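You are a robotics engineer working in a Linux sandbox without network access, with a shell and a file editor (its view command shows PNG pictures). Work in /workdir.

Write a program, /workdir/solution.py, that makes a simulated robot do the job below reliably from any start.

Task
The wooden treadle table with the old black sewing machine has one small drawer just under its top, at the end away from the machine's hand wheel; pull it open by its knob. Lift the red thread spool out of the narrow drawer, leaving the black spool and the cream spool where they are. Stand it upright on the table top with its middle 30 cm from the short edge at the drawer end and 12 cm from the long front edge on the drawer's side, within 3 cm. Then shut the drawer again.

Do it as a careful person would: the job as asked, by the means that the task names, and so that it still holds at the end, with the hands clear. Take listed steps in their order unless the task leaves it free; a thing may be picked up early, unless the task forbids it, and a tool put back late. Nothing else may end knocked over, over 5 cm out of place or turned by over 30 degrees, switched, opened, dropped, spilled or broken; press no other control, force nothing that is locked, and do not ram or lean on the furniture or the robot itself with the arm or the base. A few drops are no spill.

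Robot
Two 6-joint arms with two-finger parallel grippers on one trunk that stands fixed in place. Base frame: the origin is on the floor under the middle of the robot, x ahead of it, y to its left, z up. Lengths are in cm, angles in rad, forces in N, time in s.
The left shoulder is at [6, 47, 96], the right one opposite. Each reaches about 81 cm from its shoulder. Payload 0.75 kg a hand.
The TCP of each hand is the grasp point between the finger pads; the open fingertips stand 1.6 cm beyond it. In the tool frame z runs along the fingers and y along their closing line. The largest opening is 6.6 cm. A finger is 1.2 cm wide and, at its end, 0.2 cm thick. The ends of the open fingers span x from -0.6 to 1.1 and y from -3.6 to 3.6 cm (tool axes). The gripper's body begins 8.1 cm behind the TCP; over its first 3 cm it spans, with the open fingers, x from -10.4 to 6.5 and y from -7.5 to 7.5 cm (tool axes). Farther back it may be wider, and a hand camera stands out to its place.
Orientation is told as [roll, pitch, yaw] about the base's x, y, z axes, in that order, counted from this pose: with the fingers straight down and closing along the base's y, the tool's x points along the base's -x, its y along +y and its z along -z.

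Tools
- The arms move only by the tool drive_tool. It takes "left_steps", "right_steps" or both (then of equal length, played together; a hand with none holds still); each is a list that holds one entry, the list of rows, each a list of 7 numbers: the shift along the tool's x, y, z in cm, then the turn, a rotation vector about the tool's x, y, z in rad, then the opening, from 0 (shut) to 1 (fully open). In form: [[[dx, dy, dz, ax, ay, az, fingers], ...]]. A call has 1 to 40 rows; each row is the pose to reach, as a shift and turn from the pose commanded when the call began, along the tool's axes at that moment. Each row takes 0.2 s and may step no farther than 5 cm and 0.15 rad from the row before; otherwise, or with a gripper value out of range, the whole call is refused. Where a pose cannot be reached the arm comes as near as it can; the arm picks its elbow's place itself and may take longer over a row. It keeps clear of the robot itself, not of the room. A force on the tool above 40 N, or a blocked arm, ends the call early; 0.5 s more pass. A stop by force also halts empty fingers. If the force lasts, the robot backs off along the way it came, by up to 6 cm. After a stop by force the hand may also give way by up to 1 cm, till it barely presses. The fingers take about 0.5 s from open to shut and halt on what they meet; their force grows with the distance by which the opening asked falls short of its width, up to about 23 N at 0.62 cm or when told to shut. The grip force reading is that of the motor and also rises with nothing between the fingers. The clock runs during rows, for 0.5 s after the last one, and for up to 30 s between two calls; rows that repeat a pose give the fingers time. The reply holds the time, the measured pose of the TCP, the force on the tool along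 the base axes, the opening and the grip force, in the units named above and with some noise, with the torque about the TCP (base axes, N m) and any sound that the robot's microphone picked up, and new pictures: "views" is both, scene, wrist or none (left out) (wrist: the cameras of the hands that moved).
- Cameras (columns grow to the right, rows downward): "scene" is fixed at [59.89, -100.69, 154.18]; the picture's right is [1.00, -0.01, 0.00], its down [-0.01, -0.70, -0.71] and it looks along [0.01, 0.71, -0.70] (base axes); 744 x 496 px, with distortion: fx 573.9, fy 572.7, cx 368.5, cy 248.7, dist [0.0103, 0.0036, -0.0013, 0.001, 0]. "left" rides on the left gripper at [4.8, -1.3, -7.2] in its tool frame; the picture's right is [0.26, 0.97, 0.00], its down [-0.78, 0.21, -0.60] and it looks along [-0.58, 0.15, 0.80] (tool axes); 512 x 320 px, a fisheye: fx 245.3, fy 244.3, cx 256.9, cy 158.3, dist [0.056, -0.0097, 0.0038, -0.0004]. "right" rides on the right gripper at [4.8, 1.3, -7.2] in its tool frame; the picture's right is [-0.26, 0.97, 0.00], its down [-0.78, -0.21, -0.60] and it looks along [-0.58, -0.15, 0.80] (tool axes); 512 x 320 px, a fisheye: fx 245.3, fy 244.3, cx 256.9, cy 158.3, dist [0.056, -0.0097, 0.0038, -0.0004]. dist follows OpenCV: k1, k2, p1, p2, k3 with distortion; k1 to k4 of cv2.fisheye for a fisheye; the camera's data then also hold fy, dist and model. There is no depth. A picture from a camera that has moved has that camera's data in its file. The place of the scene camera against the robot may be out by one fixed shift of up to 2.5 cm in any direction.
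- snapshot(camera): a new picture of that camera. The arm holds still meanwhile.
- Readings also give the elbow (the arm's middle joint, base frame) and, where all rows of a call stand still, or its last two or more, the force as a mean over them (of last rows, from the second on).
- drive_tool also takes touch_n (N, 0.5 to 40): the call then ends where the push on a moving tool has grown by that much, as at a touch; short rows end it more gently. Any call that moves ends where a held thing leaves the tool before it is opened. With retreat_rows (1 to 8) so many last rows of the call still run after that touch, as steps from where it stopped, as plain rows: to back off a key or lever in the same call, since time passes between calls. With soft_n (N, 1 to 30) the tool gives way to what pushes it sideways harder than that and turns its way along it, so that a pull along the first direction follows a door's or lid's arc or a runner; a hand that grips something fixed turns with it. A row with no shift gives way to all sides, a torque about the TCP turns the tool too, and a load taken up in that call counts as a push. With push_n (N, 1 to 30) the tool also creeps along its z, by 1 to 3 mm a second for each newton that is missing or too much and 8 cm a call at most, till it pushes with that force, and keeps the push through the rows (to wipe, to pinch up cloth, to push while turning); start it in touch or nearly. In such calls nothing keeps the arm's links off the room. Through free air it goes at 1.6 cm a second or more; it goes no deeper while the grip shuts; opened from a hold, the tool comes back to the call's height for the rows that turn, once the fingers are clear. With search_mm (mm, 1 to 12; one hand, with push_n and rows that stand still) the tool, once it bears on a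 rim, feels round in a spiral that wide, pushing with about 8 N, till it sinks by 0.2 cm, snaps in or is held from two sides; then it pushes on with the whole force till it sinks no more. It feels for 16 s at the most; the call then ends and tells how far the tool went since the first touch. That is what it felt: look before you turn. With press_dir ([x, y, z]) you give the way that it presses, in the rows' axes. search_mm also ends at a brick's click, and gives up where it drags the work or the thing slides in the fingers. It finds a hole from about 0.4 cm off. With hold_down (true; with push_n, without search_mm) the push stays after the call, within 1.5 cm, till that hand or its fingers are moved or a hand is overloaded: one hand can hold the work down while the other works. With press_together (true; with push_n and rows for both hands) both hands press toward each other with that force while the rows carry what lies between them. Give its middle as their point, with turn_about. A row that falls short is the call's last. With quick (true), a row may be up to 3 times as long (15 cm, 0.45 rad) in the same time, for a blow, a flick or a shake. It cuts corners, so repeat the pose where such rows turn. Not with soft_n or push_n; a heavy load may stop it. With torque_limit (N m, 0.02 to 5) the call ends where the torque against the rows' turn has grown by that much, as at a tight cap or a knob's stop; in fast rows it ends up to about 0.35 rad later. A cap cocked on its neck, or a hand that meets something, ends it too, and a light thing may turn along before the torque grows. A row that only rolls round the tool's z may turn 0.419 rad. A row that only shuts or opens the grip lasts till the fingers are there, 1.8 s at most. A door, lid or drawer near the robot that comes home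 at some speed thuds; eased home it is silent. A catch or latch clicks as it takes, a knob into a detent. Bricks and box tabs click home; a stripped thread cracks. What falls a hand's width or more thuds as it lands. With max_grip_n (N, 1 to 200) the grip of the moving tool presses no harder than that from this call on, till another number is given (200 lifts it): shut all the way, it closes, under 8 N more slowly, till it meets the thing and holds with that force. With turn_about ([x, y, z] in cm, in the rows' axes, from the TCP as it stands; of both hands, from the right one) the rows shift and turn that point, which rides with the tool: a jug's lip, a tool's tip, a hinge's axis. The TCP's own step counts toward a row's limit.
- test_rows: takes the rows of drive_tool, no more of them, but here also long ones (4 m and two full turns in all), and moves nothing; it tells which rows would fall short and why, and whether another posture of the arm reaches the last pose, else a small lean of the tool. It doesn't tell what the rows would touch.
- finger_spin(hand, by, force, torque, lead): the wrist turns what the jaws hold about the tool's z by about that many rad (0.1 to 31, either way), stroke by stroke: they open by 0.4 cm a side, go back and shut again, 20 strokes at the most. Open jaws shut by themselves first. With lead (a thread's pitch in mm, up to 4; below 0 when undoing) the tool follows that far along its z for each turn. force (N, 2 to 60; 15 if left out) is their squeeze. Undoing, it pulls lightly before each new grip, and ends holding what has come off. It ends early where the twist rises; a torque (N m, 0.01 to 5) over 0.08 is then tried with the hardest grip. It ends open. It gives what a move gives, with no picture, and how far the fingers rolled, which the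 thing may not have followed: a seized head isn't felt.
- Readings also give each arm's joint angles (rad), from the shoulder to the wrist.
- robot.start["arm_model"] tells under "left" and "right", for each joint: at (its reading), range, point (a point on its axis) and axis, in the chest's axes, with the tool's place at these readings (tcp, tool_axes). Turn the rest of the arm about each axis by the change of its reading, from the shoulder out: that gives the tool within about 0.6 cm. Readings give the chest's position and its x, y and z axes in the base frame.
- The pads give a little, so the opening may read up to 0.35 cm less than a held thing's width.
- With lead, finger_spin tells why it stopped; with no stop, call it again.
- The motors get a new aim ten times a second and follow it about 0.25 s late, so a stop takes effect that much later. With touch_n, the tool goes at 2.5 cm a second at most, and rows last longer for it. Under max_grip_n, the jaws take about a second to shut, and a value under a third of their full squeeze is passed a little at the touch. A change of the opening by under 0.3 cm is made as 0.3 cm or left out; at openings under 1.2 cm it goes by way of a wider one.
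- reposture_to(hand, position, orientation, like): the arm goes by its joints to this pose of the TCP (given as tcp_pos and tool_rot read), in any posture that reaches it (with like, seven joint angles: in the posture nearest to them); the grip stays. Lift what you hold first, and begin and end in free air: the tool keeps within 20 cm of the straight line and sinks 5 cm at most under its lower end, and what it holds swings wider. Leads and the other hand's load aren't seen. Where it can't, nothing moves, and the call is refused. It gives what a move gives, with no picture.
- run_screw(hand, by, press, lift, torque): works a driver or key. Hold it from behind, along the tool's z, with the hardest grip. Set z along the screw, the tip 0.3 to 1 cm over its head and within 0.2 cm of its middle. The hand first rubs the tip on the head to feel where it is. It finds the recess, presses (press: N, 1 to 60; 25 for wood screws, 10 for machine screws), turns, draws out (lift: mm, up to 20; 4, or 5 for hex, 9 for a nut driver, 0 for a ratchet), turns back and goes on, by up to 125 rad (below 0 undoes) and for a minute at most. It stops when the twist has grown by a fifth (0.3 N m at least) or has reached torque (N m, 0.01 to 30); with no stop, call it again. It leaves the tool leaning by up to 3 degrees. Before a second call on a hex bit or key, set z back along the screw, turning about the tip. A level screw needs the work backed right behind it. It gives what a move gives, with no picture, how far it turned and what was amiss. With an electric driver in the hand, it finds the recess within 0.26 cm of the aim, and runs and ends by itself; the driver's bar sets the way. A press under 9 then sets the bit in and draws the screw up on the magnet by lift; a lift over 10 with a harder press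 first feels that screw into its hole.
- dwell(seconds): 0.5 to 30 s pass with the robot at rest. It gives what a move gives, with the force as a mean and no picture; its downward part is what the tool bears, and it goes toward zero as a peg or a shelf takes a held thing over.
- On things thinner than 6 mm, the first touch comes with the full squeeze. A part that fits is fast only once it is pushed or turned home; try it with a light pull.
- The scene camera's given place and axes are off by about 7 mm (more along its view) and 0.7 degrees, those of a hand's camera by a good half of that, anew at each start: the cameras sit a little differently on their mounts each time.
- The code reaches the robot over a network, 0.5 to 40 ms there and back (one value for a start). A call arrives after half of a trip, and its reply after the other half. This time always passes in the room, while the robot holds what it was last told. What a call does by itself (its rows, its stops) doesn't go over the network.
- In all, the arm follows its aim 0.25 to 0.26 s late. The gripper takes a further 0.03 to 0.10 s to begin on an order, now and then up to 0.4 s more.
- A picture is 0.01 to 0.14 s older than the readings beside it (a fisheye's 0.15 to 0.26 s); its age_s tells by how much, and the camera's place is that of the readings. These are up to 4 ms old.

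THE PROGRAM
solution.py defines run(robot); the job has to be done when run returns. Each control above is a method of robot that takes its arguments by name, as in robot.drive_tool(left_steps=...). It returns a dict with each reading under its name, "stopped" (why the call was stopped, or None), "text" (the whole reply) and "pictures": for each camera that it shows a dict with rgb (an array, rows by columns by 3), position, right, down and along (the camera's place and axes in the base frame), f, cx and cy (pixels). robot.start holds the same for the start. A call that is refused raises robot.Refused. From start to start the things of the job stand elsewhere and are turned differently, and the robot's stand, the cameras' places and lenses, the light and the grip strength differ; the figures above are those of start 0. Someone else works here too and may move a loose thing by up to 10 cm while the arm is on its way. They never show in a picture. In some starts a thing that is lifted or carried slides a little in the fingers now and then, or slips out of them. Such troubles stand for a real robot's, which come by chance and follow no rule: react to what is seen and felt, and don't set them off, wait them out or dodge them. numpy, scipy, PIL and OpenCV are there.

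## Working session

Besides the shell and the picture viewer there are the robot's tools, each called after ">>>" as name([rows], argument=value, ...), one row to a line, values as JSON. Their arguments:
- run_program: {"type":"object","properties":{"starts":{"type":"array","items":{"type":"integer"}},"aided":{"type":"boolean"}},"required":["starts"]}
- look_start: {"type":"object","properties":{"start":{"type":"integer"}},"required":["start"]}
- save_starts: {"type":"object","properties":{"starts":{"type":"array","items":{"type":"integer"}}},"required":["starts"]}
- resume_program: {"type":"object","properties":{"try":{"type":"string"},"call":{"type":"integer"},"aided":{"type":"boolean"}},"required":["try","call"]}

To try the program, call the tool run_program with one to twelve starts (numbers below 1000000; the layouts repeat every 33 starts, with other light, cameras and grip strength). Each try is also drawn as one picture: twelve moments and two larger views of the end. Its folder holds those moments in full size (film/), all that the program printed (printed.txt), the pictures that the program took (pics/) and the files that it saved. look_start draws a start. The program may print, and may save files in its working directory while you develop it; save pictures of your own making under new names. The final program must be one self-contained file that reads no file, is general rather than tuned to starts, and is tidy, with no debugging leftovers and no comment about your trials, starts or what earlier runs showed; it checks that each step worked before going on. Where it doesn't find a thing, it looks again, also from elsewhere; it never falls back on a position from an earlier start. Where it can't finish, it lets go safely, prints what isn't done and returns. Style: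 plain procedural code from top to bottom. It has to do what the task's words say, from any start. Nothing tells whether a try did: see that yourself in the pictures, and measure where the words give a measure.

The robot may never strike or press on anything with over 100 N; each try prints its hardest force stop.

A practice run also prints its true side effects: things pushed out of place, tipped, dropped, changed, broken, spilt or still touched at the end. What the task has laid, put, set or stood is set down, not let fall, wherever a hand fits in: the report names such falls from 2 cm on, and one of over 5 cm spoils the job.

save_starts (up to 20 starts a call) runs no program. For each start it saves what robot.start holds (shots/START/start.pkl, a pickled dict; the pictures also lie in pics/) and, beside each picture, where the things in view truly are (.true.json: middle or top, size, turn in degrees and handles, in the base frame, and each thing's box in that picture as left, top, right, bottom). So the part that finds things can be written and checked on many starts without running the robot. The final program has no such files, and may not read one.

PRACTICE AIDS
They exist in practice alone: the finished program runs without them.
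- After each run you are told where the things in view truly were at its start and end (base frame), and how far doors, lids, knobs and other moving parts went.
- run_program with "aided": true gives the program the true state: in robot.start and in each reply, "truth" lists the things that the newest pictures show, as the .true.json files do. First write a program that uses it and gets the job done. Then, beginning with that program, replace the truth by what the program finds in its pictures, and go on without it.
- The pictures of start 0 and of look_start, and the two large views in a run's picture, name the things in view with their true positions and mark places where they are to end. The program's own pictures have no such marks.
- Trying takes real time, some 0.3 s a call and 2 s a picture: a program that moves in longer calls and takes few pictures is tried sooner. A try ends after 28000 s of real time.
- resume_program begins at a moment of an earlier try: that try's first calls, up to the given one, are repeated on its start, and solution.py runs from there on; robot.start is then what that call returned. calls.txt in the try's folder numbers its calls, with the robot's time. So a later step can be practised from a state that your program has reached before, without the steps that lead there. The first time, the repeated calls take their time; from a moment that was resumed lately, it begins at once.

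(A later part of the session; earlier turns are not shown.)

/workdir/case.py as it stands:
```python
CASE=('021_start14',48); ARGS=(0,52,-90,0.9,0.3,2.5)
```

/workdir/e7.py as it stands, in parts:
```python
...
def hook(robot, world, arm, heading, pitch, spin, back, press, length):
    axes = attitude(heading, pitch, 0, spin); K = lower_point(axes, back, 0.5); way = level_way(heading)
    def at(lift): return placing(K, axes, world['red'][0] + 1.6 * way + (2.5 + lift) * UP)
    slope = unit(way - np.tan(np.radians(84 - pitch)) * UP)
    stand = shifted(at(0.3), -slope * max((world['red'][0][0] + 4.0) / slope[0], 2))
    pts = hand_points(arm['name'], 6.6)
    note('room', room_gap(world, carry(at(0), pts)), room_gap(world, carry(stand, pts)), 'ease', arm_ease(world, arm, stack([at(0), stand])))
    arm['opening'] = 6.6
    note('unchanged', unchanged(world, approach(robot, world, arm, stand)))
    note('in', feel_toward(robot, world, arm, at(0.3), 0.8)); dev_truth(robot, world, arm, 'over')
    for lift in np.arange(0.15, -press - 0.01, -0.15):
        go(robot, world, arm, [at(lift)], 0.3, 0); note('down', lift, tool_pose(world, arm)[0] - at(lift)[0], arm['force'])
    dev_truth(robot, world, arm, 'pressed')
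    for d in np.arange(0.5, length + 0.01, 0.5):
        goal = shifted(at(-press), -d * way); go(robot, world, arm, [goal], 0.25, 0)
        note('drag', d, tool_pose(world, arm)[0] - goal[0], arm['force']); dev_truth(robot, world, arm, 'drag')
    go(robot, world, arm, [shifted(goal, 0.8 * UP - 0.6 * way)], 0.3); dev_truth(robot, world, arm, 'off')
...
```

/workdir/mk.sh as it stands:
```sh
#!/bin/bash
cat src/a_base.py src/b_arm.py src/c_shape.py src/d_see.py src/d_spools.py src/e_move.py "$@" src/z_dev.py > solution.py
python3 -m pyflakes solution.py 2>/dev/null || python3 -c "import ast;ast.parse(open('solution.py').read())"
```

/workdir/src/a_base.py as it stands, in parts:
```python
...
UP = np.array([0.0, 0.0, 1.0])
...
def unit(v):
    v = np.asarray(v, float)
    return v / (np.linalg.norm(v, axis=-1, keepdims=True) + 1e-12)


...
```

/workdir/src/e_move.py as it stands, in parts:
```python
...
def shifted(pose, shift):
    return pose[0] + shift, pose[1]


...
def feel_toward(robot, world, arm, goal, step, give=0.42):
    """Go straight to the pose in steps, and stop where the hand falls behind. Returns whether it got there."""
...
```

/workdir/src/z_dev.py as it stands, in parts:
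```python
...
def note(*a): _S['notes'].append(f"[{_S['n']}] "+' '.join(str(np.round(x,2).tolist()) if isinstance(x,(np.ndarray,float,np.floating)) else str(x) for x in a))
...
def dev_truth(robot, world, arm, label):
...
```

```bash
cd /workdir && cut -c1-170 runs/022_start14/notes.txt
```

```text
[0] room 0.20000000298023224 1.3200000524520874 ease [1.44, 2.06]
[0] path left [-0.5, -10.52, 2.61] lack 0.0 rows 32
[3] look left x [0.09, 0.05, 0.03, 0.16, -0.37, 0.06, -0.0] share 1.0 sd [0.06, 0.09, 0.09] pulled 22.49 chi 0.55
[3] red again [0.87, -10.74, -6.8, 0.0, -0.0, 17.4, 0.65]
[3] unchanged True
[4]   feel [0.26, -10.52, 2.41] [-0.01, 0.05, 0.07] [-10.2, 10.9, 6.3] 
[5]   feel [0.85, -10.52, 2.01] [0.07, 0.11, -0.01] [-11.0, 9.7, 7.3] 
[6]   feel [1.44, -10.52, 1.6] [-0.41, 0.04, 0.21] [-3.6, 2.8, 7.1] stopped in row 3 (left hand): the force 
[6] in False
[7] TRUE over [0.79, -10.77, -6.8, 0.0, 177.0] [-5.88, -14.21, -6.8, 0.0, -133.0] tip [2.29, -10.78, 0.83]
[8] down 0.15 [-3.31, 0.02, 2.37] [-2.2, -0.1, 4.0]
[9] down 0.0 [-3.35, -0.06, 2.51] [-4.3, 1.5, 4.4]
[10] down -0.15 [-3.31, -0.16, 2.66] [-4.6, 3.1, 6.0]
[11] down -0.3 [-3.31, -0.14, 2.77] [-2.2, 0.6, 4.8]
[12] TRUE pressed [0.79, -10.77, -6.8, 0.0, 177.0] [-5.88, -14.21, -6.8, 0.0, -133.0] tip [2.31, -10.93, 0.74]
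[13] drag 0.5 [-2.79, -0.16, 2.85] [-3.4, 3.5, 5.7]
[14] TRUE drag [0.79, -10.77, -6.8, 0.0, 177.0] [-5.88, -14.21, -6.8, 0.0, -133.0] tip [2.34, -10.95, 0.82]
[15] drag 1.0 [-2.33, -0.14, 2.74] [-3.5, 2.2, 4.4]
[16] TRUE drag [0.79, -10.77, -6.8, 0.0, 177.0] [-5.88, -14.21, -6.8, 0.0, -133.0] tip [2.29, -10.92, 0.71]
[17] drag 1.5 [-1.84, -0.17, 2.75] [-5.0, 2.5, 6.4]
[18] TRUE drag [0.79, -10.77, -6.8, 0.0, 177.0] [-5.88, -14.21, -6.8, 0.0, -133.0] tip [2.29, -10.96, 0.72]
[19] drag 2.0 [0.32, -0.16, 0.74] [-10.3, 10.0, 10.9]
[20] TRUE drag [0.89, -10.73, -6.8, 2.0, 177.0] [-5.88, -14.21, -6.8, 0.0, -133.0] tip [3.96, -10.99, -1.25]
[21] drag 2.5 [0.5, -0.06, 0.57] [12.2, -12.3, -0.1]
[22] TRUE drag [0.75, -10.68, -6.8, 0.0, 175.0] [-5.88, -14.21, -6.8, 0.0, -133.0] tip [3.65, -10.88, -1.42]
[24] TRUE off [0.75, -10.68, -6.8, 0.0, 175.0] [-5.88, -14.21, -6.8, 0.0, -133.0] tip [2.57, -10.62, -1.33]
```

View /workdir/runs/022_start14/film.png

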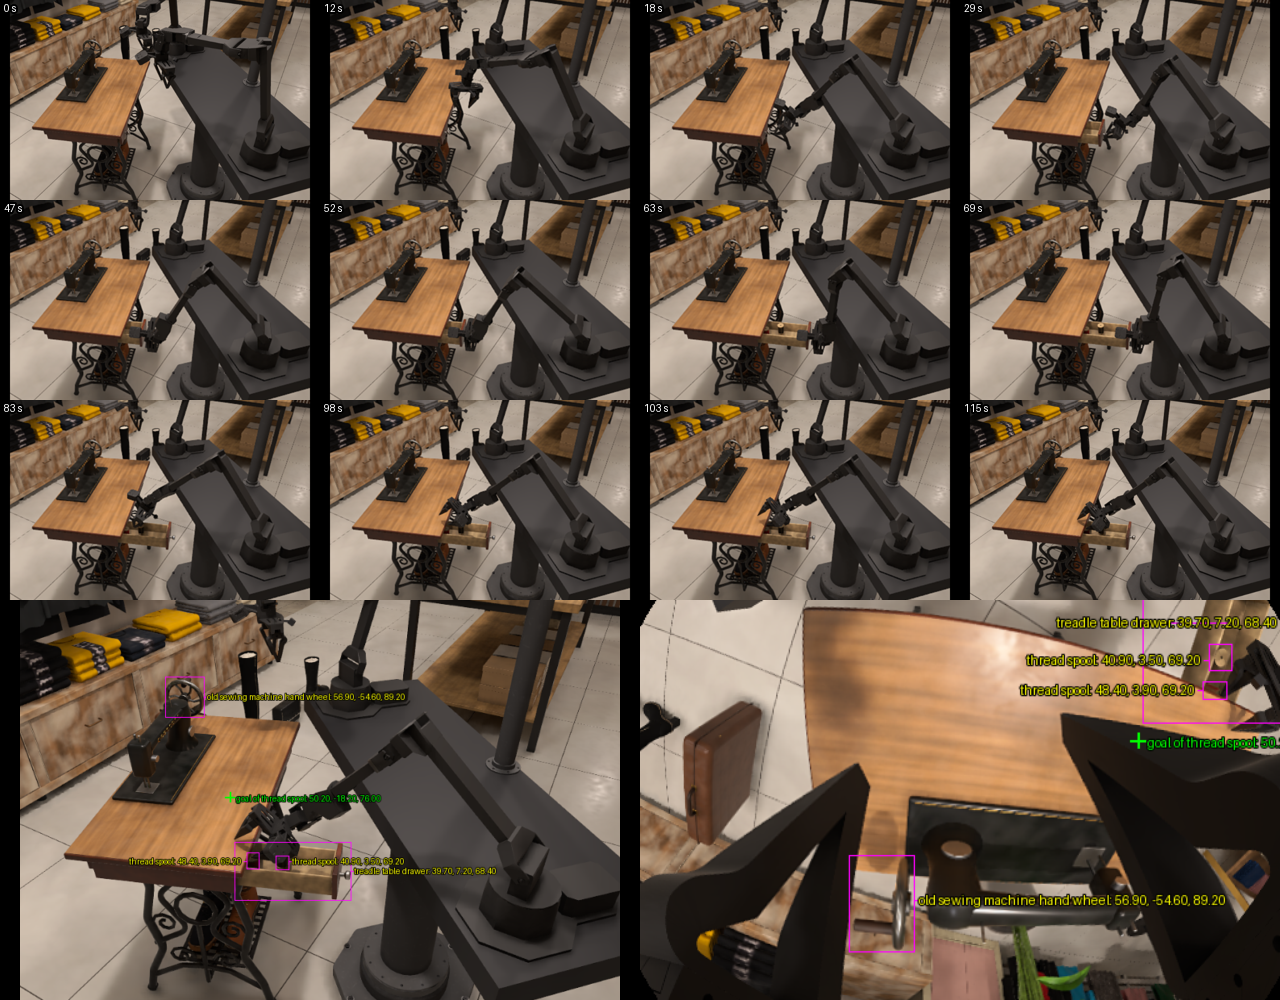

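```bash
cd /workdir && python3 - <<'E'
s=open('/workdir/e7.py').read()
s=s.replace("""    slope = unit(way - np.tan(np.radians(84 - pitch)) * UP)
    stand = shifted(at(0.3), -slope * max((world['red'][0][0] + 4.0) / slope[0], 2))
""","""    slope = unit(way - np.tan(np.radians(65 - pitch) + 0.08) * UP)
    stand = shifted(at(0.3), -slope * max((world['red'][0][0] + 4.0) / slope[0], 2))
""").replace("note('in', feel_toward(robot, world, arm, at(0.3), 0.8)); dev_truth(robot, world, arm, 'over')","""if not feel_toward(robot, world, arm, at(0.3), 0.8): return
    dev_truth(robot, world, arm, 'over')""")
open('/workdir/e7.py','w').write(s)
E
echo "CASE=('021_start14',48); ARGS=(0,56,-90,0.8,0.45,3.0)" > case.py; ./mk.sh src/f_spool.py e7.py case.py
```

```text
(no output)
```

>>> resume_program(try="021_start14", call=48, aided=true)

```text
start 14: the program ran to its end; ended at 120 s after 31 calls; force stops 0; side effects: old spool was dragged, not carried; picture: runs/023_start14/film.png
truly, at the start (base frame, cm): treadle table drawer middle [60.1, -2.3, 68.4], slid to 0.0 (shut 0.0, open 22.5); treadle table top top [55.9, -29.7, 76.0], turned -115.0 degrees
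truly, at the end (base frame, cm): treadle table drawer middle [39.7, 7.2, 68.4], slid to 22.5 (shut 0.0, open 22.5); thread spool middle [45.7, 5.2, 69.2], turned 176.0 degrees; treadle table top top [55.9, -29.7, 76.0], turned -115.0 degrees; thread spool middle [51.7, -1.6, 69.2], turned -134.0 degrees; thread spool middle [40.9, 3.5, 69.2], turned -133.0 degrees; old sewing machine hand wheel middle [56.9, -54.6, 89.2], turned to -0.0 degrees (shut 0.0, open 360.0)
truly, parts that move: treadle table drawer slides from 0 (shut) to 225 (open) mm: 0 at the start, 0 to 225 on the way, 225 at the end; old sewing machine hand wheel turns from 0 (shut) to 360 (open) degrees: -0 at the start, -0 to -0 on the way, -0 at the end
```

```bash
cd /workdir && cat > ln.sh <<'E'
#!/bin/bash
d=$(ls -d runs/* | tail -1); grep -vE "${1:-zzz}" $d/notes.txt | sed -E 's/\] \[-?[0-9.]+, -?[0-9.]+, -6.8, 0.0, -?[0-9.]+\] tip/] tip/' | cut -c1-${2:-130}
E
chmod +x ln.sh; ./ln.sh "look|path"
```

```text
[0] room 0.4699999988079071 1.7899999618530273 ease [2.16, 2.81]
[3] red again [0.84, -10.77, -6.8, -0.03, -0.03, 17.82, 0.71]
[3] unchanged True
[4]   feel [-0.07, -10.37, 0.69] [0.02, -0.02, 0.11] [-11.2, 11.2, 7.1] 
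[5]   feel [0.6, -10.4, 0.53] [-0.01, 0.01, 0.01] [-11.6, 12.1, 7.6] 
[6]   feel [1.28, -10.43, 0.36] [0.06, -0.07, 0.04] [-11.0, 11.9, 7.2] 
[7]   feel [1.95, -10.46, 0.2] [0.05, -0.07, 0.13] [-11.4, 10.6, 7.9] 
[8]   feel [2.63, -10.48, 0.04] [0.03, -0.01, -0.1] [-11.4, 11.5, 8.5] 
[9]   feel [3.3, -10.51, -0.12] [-0.08, 0.02, -0.05] [-12.0, 11.8, 8.1] 
[10]   feel [3.98, -10.54, -0.28] [-0.0, -0.08, 0.06] [-11.9, 12.0, 8.2] 
[11] TRUE over [0.79, -10.77, -6.8, 0.0, 177.0] tip [5.3, -10.92, -1.12]
[12] down 0.15 [0.02, 0.02, 0.06] [-8.3, 8.1, 8.4]
[13] down 0.0 [-0.0, 0.04, 0.02] [-9.0, 10.9, 7.6]
[14] down -0.15 [-0.01, 0.13, 0.13] [-9.9, 10.1, 9.3]
[15] down -0.3 [0.08, 0.09, 0.23] [-10.1, 10.5, 10.0]
[16] down -0.45 [0.12, 0.02, 0.36] [-8.9, 10.0, 11.3]
[17] TRUE pressed [0.79, -10.77, -6.8, 0.0, 176.0] tip [5.43, -10.82, -1.56]
[18] drag 0.5 [0.23, 0.1, 0.29] [12.6, -12.2, -7.4]
[19] TRUE drag [0.44, -10.71, -6.8, 0.0, 177.0] tip [5.04, -10.74, -1.63]
[20] drag 1.0 [0.3, 0.11, 0.48] [12.3, -11.1, -7.3]
[21] TRUE drag [0.08, -10.66, -6.8, 0.0, 177.0] tip [4.62, -10.73, -1.44]
[22] drag 1.5 [0.24, 0.17, 0.36] [11.2, -12.1, -7.9]
[23] TRUE drag [-0.41, -10.56, -6.8, 0.0, 176.0] tip [4.05, -10.67, -1.55]
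[24] drag 2.0 [0.23, 0.21, 0.41] [12.1, -10.9, -8.8]
[25] TRUE drag [-0.85, -10.54, -6.8, 0.0, 176.0] tip [3.54, -10.62, -1.5]
[26] drag 2.5 [0.33, 0.23, 0.44] [12.6, -11.8, -8.4]
[27] TRUE drag [-1.17, -10.58, -6.8, 0.0, 176.0] tip [3.15, -10.61, -1.47]
[28] drag 3.0 [0.33, 0.23, 0.37] [11.6, -12.2, -7.2]
[29] TRUE drag [-1.57, -10.66, -6.8, 0.0, 176.0] tip [2.64, -10.61, -1.55]
[31] TRUE off [-2.24, -10.64, -6.8, 0.0, 176.0] tip [1.61, -10.82, -1.46]
```

```bash
cd /workdir && ls && wc -l src/*.py && cat mk.sh && cat src/a_base.py src/b_arm.py src/c_shape.py
```

```text
ba.pkl
case.py
col.py
d1.py
d2.py
d3.py
d4.py
d5.py
d6.py
d7.py
d8.py
dev.py
dev_pre.py
e1.py
e2.py
e3.py
e4.py
e5.py
e6.py
e7.py
ed.py
exp1.py
exp2.py
exp3.py
exp4.py
exp5.py
fing.py
geo.py
kin.py
lib.py
lib2.py
ln.sh
looks.pkl
m0.png
m1.png
m2.png
mk.sh
mont.py
mot.py
nt.sh
o0.txt
o1.txt
ov.py
p1.py
p10.py
p11.py
p2.py
p3.py
p4.py
p5.py
p6.py
p7.py
p8.py
p9.py
pics
pnp.py
pnp2.py
q1.py
q2.py
q3.py
q4.py
q5.py
q6.py
r1.py
r2.py
r3.py
r4.py
r5.py
r6.py
r7.py
r8.py
r9.py
runs
shots
show.py
solution.py
src
start0
survey.pkl
sv.py
t1.py
t2.py
t3.py
t4.py
t5.py
t6.py
vis0.py
z.png
z2.png
  106 src/a_base.py
  116 src/b_arm.py
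  127 src/c_shape.py
  228 src/d_see.py
  116 src/d_spools.py
  369 src/e_move.py
  294 src/f_spool.py
   43 src/g_job.py
   37 src/z_dev.py
 1436 total
#!/bin/bash
cat src/a_base.py src/b_arm.py src/c_shape.py src/d_see.py src/d_spools.py src/e_move.py "$@" src/z_dev.py > solution.py
python3 -m pyflakes solution.py 2>/dev/null || python3 -c "import ast;ast.parse(open('solution.py').read())"
"""Take the red spool out of the treadle table's drawer, stand it on the top and shut the drawer.

Lengths are in cm. The table's frame has its origin at the top's front corner at the drawer end,
u runs into the table, v along the front edge (away from the table) and w up.
A pose is a pair (position, rotation matrix).
"""
from contextlib import suppress

import cv2
import numpy as np
from scipy.optimize import least_squares, minimize
from scipy.spatial.transform import Rotation

HANDS = ('left', 'right')
UP = np.array([0.0, 0.0, 1.0])
DOWNWARD = np.diag([-1.0, 1.0, -1.0])

# The table, its drawer (when shut) and a spool.
TABLE_HEIGHT, TABLE_DEPTH, TABLE_LENGTH, TOP_THICKNESS = 76.0, 44.0, 76.0, 2.0
VENEER_INSET = 0.69
DRAWER_V, DRAWER_TRAVEL = -11.38, 22.5
KNOB, KNOB_RADIUS = np.array([-0.2, DRAWER_V, -7.45]), 1.1
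PANEL = np.array([[1.86, DRAWER_V - 5.72, -10.35], [2.8, DRAWER_V + 5.72, -2.3]])
WALL_OUTER, WALL_INNER, WALL_TOP, WALL_BOTTOM, DRAWER_FLOOR = 5.07, 4.57, -4.03, -9.82, -9.3
DRAWER_FRONT, DRAWER_BACK = 3.44, 31.0
SPOOL_RADIUS, THREAD_RADIUS, SPOOL_HEIGHT = 1.6, 1.4, 5.0
STANDING_LEVEL = DRAWER_FLOOR + SPOOL_HEIGHT / 2
GOAL = np.array([12.0, -30.0])


# ---------------------------------------------------------------- poses and cameras

def unit(v):
    v = np.asarray(v, float)
    return v / (np.linalg.norm(v, axis=-1, keepdims=True) + 1e-12)


def turn(vector):
    return Rotation.from_rotvec(vector).as_matrix()


def turn_of(matrix):
    return Rotation.from_matrix(matrix).as_rotvec()


def chain(a, b):
    return a[0] + a[1] @ b[0], a[1] @ b[1]


def inverse(a):
    return -a[1].T @ a[0], a[1].T


def nudge(pose, x):
    return pose[0] + x[:3], turn(x[3:6]) @ pose[1]


def carry(pose, points):
    return pose[0] + np.asarray(points, float) @ pose[1].T


def attitude(heading, pitch=0.0, roll=0.0, spin=0.0):
    """Fingers leaning by pitch toward the heading and by roll to the left of it, spun about themselves (degrees)."""
    heading, pitch, roll, spin = [np.radians(angle)[..., None] for angle in (heading, pitch, roll, spin)]
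    return turn(heading * UP) @ turn(roll * [1, 0, 0]) @ turn(pitch * [0, -1, 0]) @ DOWNWARD @ turn(spin * UP)


def camera_pose(pic):
    axes = np.array([pic['right'], pic['down'], pic['along']], float).T
    return np.array(pic['position'], float), Rotation.from_matrix(axes).as_matrix()


def pixels(pic, eye, points):
    """Where points show in a picture taken from the pose eye."""
    c = (np.asarray(points, float) - eye[0]) @ eye[1]
    k = pic['dist']
    if pic['model'] == 'fisheye':
        r = np.hypot(c[..., 0], c[..., 1]) + 1e-9
        t = np.minimum(np.arctan2(r, c[..., 2]), 1.6)
        s = t * (1 + t**2 * (k[0] + t**2 * (k[1] + t**2 * (k[2] + t**2 * k[3])))) / r
        x, y = c[..., 0] * s, c[..., 1] * s
    else:
        depth = np.maximum(c[..., 2], 1e-3)
        a, b = c[..., 0] / depth, c[..., 1] / depth
        q = np.minimum(a * a + b * b, 2.0)
        s = 1 + q * (k[0] + q * (k[1] + q * k[4]))
        x = a * s + 2 * k[2] * a * b + k[3] * (q + 2 * a * a)
        y = b * s + 2 * k[3] * a * b + k[2] * (q + 2 * b * b)
    return np.stack([pic['cx'] + pic['f'] * x, pic['cy'] + pic['fy'] * y], -1)


def in_picture(pic, uv, border=3):
    height, width = pic['rgb'].shape[:2]
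    return ((uv > border) & (uv < [width - 1 - border, height - 1 - border])).all(-1)


def sample(image, uv):
    grid = uv.reshape(uv.shape[0], -1, 2).astype(np.float32)
    values = cv2.remap(image, grid[..., 0], grid[..., 1], cv2.INTER_LINEAR, borderMode=cv2.BORDER_REPLICATE)
    return values.reshape(uv.shape[:-1] + image.shape[2:])


def ramp(value, low, high):
    return np.clip((value - low) / (high - low), 0, 1)


# ---------------------------------------------------------------- the arms

SHOULDER = {'left': np.array([6.0, 47.0, 96.0]), 'right': np.array([6.0, -47.0, 96.0])}
UPPER_ARM, ELBOW_BEND, FOREARM, HAND_LENGTH = 30.585, 0.196, 30.0, 20.0
JOINT_SIGNS = {'left': np.array([-1, 1, 1, -1, 1, -1]), 'right': np.ones(6)}
LINK_TO_TOOL = np.array([[0.0, 0, 1], [0, 1, 0], [-1, 0, 0]])
FULL_OPENING = 6.6
# How far each joint trails its command when it falls (first row) and rises, in rad.
USUAL_LAG = np.array([[-0.003, -0.027, -0.009, -0.003, -0.004, -0.003],
                      [0.003, 0.008, 0.007, 0.003, 0.004, 0.003]])


class Unfinished(Exception):
    """A step of the job that could not be done."""


def forward(name, joints):
    """The tool's pose in the base frame for joint angles (or rows of them)."""
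    joints = np.asarray(joints)
    upper = joints[..., 1] + ELBOW_BEND - np.pi / 2
    lower = upper + joints[..., 2] - ELBOW_BEND
    upper_arm = Rotation.from_euler('ZY', np.stack([joints[..., 0], upper], -1)).as_matrix()
    forearm = Rotation.from_euler('ZY', np.stack([joints[..., 0], lower], -1)).as_matrix()
    axes = forearm @ Rotation.from_euler('XYX', joints[..., 3:]).as_matrix() @ LINK_TO_TOOL
    return SHOULDER[name] + UPPER_ARM * upper_arm[..., 0] + FOREARM * forearm[..., 0] + HAND_LENGTH * axes[..., 2], axes


def joints_for(name, pose):
    """Joint angles for a tool pose (or rows of them) in the base frame, and the reach to spare."""
    wrist = pose[0] - HAND_LENGTH * pose[1][..., 2] - SHOULDER[name]
    span = np.linalg.norm(wrist, axis=-1)
    reach = np.clip(span, 5, UPPER_ARM + FOREARM - 0.3)
    bearing, dip = np.arctan2(wrist[..., 1], wrist[..., 0]), -np.arcsin(wrist[..., 2] / span)
    upper = dip - np.arccos((UPPER_ARM**2 + reach**2 - FOREARM**2) / (2 * UPPER_ARM * reach))
    lower = dip + np.arccos((FOREARM**2 + reach**2 - UPPER_ARM**2) / (2 * FOREARM * reach))
    forearm = Rotation.from_euler('ZY', np.stack([bearing, lower], -1)).as_matrix()
    hand = Rotation.from_matrix(np.swapaxes(forearm, -1, -2) @ pose[1] @ LINK_TO_TOOL.T).as_euler('XYX')
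    arm = np.stack([bearing, upper - ELBOW_BEND + np.pi / 2, lower - upper + ELBOW_BEND], -1)
    return np.concatenate([arm, hand], -1), UPPER_ARM + FOREARM - span


def take_readings(arm, reply):
    name = arm['name']
    axes = Rotation.from_euler('xyz', reply[name + '_tool_rot']).as_matrix() @ DOWNWARD
    arm['read'] = np.array(reply[name + '_tcp_pos'], float), axes
    arm['joints'] = np.delete(reply[name + '_joint angles'], 2) * JOINT_SIGNS[name]
    arm['width'] = reply[name + '_gripper_width']
    arm['force'] = np.array(reply[name + '_ft_force'], float)  # DEV


def anchor(robot, arm, reply):
    """Rows count from the commanded pose, so make that a known one: the pose read in this reply."""
    name = arm['name']
    take_readings(arm, reply)
    arm['command'], arm['lead'] = arm['read'], np.zeros(6)
    with suppress(robot.Refused):
        take_readings(arm, robot.reposture_to(hand=name, position=reply[name + '_tcp_pos'],
                                              orientation=reply[name + '_tool_rot'],
                                              like=reply[name + '_joint angles']))


def difference(a, b):
    return np.r_[a[0] - b[0], turn_of(a[1] @ b[1].T)]


def between(a, b, step=3.0, swing=0.09):
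    """Poses along the straight way from a to b, without a."""
    way = difference(b, a)
    count = int(max(1, np.ceil(np.linalg.norm(way[:3]) / step), np.ceil(np.linalg.norm(way[3:]) / swing)))
    return [nudge(a, way * (i + 1) / count) for i in range(count)]


def send(robot, arm, commands):
    """One call through these commanded poses. Returns why it ended short of them, or None."""
    rows = []
    for command in commands:
        shift, axes = chain(inverse(arm['command']), command)
        rows.append([*shift.tolist(), *turn_of(axes).tolist(), arm['opening'] / FULL_OPENING])
    reply = robot.drive_tool(**{arm['name'] + '_steps': [rows]})
    take_readings(arm, reply)
    arm['command'] = commands[-1]
    short = [text for key, text in reply.items() if 'out of reach' in key]
    if reply['stopped']:
        arm['command'], arm['lead'] = arm['read'], np.zeros(6)
    elif short:
        note('SHORT', short)  # DEV
        anchor(robot, arm, reply)
    return reply['stopped'] or (short[0] if short else None)


def follow(robot, arm, path, learn=3.0):
    """Lead the joints' readings through these rows of angles, commanding each joint ahead by its lag.

    Returns why the move was stopped, or None. A miss of less than learn is put down to the lags and updates them.
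    """
    joints, run_up, commands = arm['joints'], np.zeros(6), []
    for after in path:
        change, joints = after - joints, after
        run_up = np.where(change * run_up > 0, run_up + change, change)
        arm['lead'] = np.where(abs(run_up) > 0.001, np.where(run_up > 0, arm['lag'][1], arm['lag'][0]), arm['lead'])
        last = commands[-1] if commands else arm['command']
        commands += between(last, forward(arm['name'], joints + arm['lead']), 4.8, 0.14)
    commands.append(commands[-1])
    for first in range(0, len(commands), 40):
        stopped = send(robot, arm, commands[first:first + 40])
        if stopped:
            return stopped
    short = joints - arm['joints']
    if np.linalg.norm(forward(arm['name'], joints)[0] - arm['read'][0]) < learn and abs(short).max() < 0.05:
        for j in np.flatnonzero(abs(run_up) > 0.001):
            side = int(run_up[j] > 0)
            arm['lag'][side, j] = np.clip(arm['lag'][side, j] + 0.8 * short[j],
                                          USUAL_LAG[side, j] - 0.03, USUAL_LAG[side, j] + 0.03)
    return None


# ---------------------------------------------------------------- shapes and room to move

# A finger's cross-sections: tool z, least and greatest x, and its inner and outer face from the pad.
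FINGER_SECTIONS = np.array([[-8.1, -2.2, 2.2, 0.8, 2.8], [-6.2, -2.2, 2.2, 0.75, 2.8], [-5.5, -2.75, 2.65, 0.65, 2.85],
                            [-4.5, -2.6, 2.6, 0.55, 2.8], [-3.5, -2.2, 1.9, 0.45, 2.6], [1.6, -0.2, 0.8, 0.0, 0.28]])
FINGERTIP = np.array([0.3, 0.0, 1.6])
PLATFORM = np.array([[-25.0, -60.5, 78.0], [18.0, 60.5, 83.6]])
TOP = np.array([[0.05, -TABLE_LENGTH, -TOP_THICKNESS], [TABLE_DEPTH, 0.0, 0.0]])
MACHINE = np.array([[23.0, -68.0, 0.0], [41.0, -19.0, 28.0]])


def finger_points():
    points = []
    for z in np.r_[np.arange(1.6, -6, -0.45), -6.6, -7.3, -8.1]:
        low, high, inner, outer = [np.interp(z, FINGER_SECTIONS[:, 0], FINGER_SECTIONS[:, i]) for i in range(1, 5)]
        points += [(x, y, z) for x in np.linspace(low, high, 3 if z > -1.5 else 4) for y in (inner, outer)]
    return np.array(points)


def box_edge_points(low, high, step=1.5):
    ticks = [np.linspace(a, b, int(np.ceil((b - a) / step)) + 1) for a, b in zip(low, high)]
    grid = np.stack(np.meshgrid(*ticks, indexing='ij'), -1).reshape(-1, 3)
    return grid[(np.isclose(grid, low) | np.isclose(grid, high)).sum(1) >= 2]


def body_points(side):
    return np.vstack([box_edge_points((-2.3, -7.55, -11.0), (2.3, 7.55, -8.1)),
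                      box_edge_points((-10.6, -2.3, -13.5), (-4.5, 2.3, -9.2), 2.3),
                      box_edge_points((4.1, 1.5 * side - 1.1, -9.1), (6.5, 1.5 * side + 1.1, -6.6)),
                      box_edge_points((-2.6, -2.6, -22.0), (2.6, 2.6, -10.0), 2.6)])


FINGER = finger_points()
BODY = {'left': body_points(-1), 'right': body_points(1)}


def hand_points(name, opening):
    """Points on the hand's surface at this opening, or at each of several."""
    finger = FINGER + np.multiply.outer(opening, [[0, 0.5, 0]])
    body = np.broadcast_to(BODY[name], finger.shape[:-2] + BODY[name].shape)
    return np.concatenate([finger, finger * [1, -1, 1], body], -2)


def gap_from(*beyond):
    """Signed distance from how far a point is beyond each of a body's square faces."""
    return np.sqrt(sum(np.maximum(b, 0)**2 for b in beyond)) + np.minimum(np.maximum.reduce(beyond), 0)


def box_gap(points, box):
    return gap_from(*[abs(points[..., i] - float(low + high) / 2) - float(high - low) / 2
                      for i, (low, high) in enumerate(box.T)])


def drawer_boxes(pulled, spread=0.0):
    """Panel, front wall, side walls and bottom; spread thickens the side walls outward."""
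    v, outer = DRAWER_V, WALL_OUTER + spread
    boxes = np.array([PANEL,
                      [[PANEL[1, 0], v - WALL_OUTER, WALL_BOTTOM], [DRAWER_FRONT, v + WALL_OUTER, WALL_TOP]],
                      [[PANEL[1, 0], v + WALL_INNER, WALL_BOTTOM], [DRAWER_BACK, v + outer, WALL_TOP]],
                      [[PANEL[1, 0], v - outer, WALL_BOTTOM], [DRAWER_BACK, v - WALL_INNER, WALL_TOP]],
                      [[PANEL[1, 0], v - outer, WALL_BOTTOM - spread], [DRAWER_BACK, v + outer, DRAWER_FLOOR]]])
    return boxes - [pulled, 0, 0]


def level_way(heading):
    return attitude(heading) @ [-1.0, 0, 0]


def upright(axis):
    return abs(axis[2]) > 0.7


def half_height(axis):
    return SPOOL_HEIGHT / 2 if upright(axis) else SPOOL_RADIUS


def spool_gap(points, spool):
    """A spool is its middle and the direction of its axis."""
    offset = [points[..., i] - float(spool[0][i]) for i in range(3)]
    along = sum(offset[i] * float(spool[1][i]) for i in range(3))
    side = np.sqrt(np.maximum(sum(part**2 for part in offset) - along**2, 0))
    return gap_from(side - SPOOL_RADIUS, abs(along) - SPOOL_HEIGHT / 2)


def spool_points(spool, radius=SPOOL_RADIUS, levels=(-2.5, -1.2, 0, 1.2, 2.5)):
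    middle, axis = spool
    across = unit(np.cross(axis, (0.6, 0.7, 0.4)))
    ring = turn(np.linspace(0, 2 * np.pi, 12, endpoint=False)[:, None] * axis) @ across
    return np.vstack([middle + level * axis + radius * ring for level in levels])


def room_gap(world, points, lid=False):
    """Distance of each set of points from the furniture; with lid the drawer counts as full."""
    points, boxes = points.astype(np.float32), drawer_boxes(world['pulled'], 2.0)
    if lid:
        boxes[-1, :, 1], boxes[-1, 1, 2] = (DRAWER_V - WALL_OUTER, DRAWER_V + WALL_OUTER), WALL_TOP
    rounded = ((TOP + [[0.5], [-0.5]], 0.5), (np.array([KNOB, KNOB]) - [world['pulled'], 0, 0], KNOB_RADIUS))
    gaps = [box_gap(points, box).min(-1) - radius for box, radius in rounded]
    return np.min(gaps + [box_gap(points, box).min(-1) for box in (MACHINE, *boxes)], axis=0)


def spools_gap(points, spools):
    points = points.astype(np.float32)
    return np.min([np.full(points.shape[:-2], 99.0)] + [spool_gap(points, spool).min(-1) for spool in spools], axis=0)


def spread_out(poses, points):
    """Points of the tool at each of these stacked poses."""
    return poses[0][:, None] + points @ np.swapaxes(poses[1], 1, 2)


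def platform_gap(name, joints):
    """How far the hand and the forearm are from the robot's own platform."""
    poses = forward(name, joints)
    wrist = poses[0] - HAND_LENGTH * poses[1][..., 2]
    forearm = forward(name, joints * [1, 1, 1, 0, 0, 0])[1][..., 2]
    gaps = [box_gap(wrist - back * forearm, PLATFORM) - radius for back, radius in ((0, 3.0), (4, 3.2), (8, 4.2))]
    return np.min([box_gap(spread_out(poses, BODY[name]), PLATFORM).min(-1), *gaps], axis=0)


def joint_slack(joints):
    """How far joint angles are from their ends and from a stretched elbow or wrist, roughly in cm."""
    _, shoulder, elbow, twist, bend, spin = joints.T
    return np.min([15 * (1.2 - shoulder), 6 * (elbow - 0.4), 10 * (bend - 0.17), 10 * (2.17 - bend),
                   6 * (3.0 - abs(twist)), 6 * (3.0 - abs(spin))], axis=0)
```

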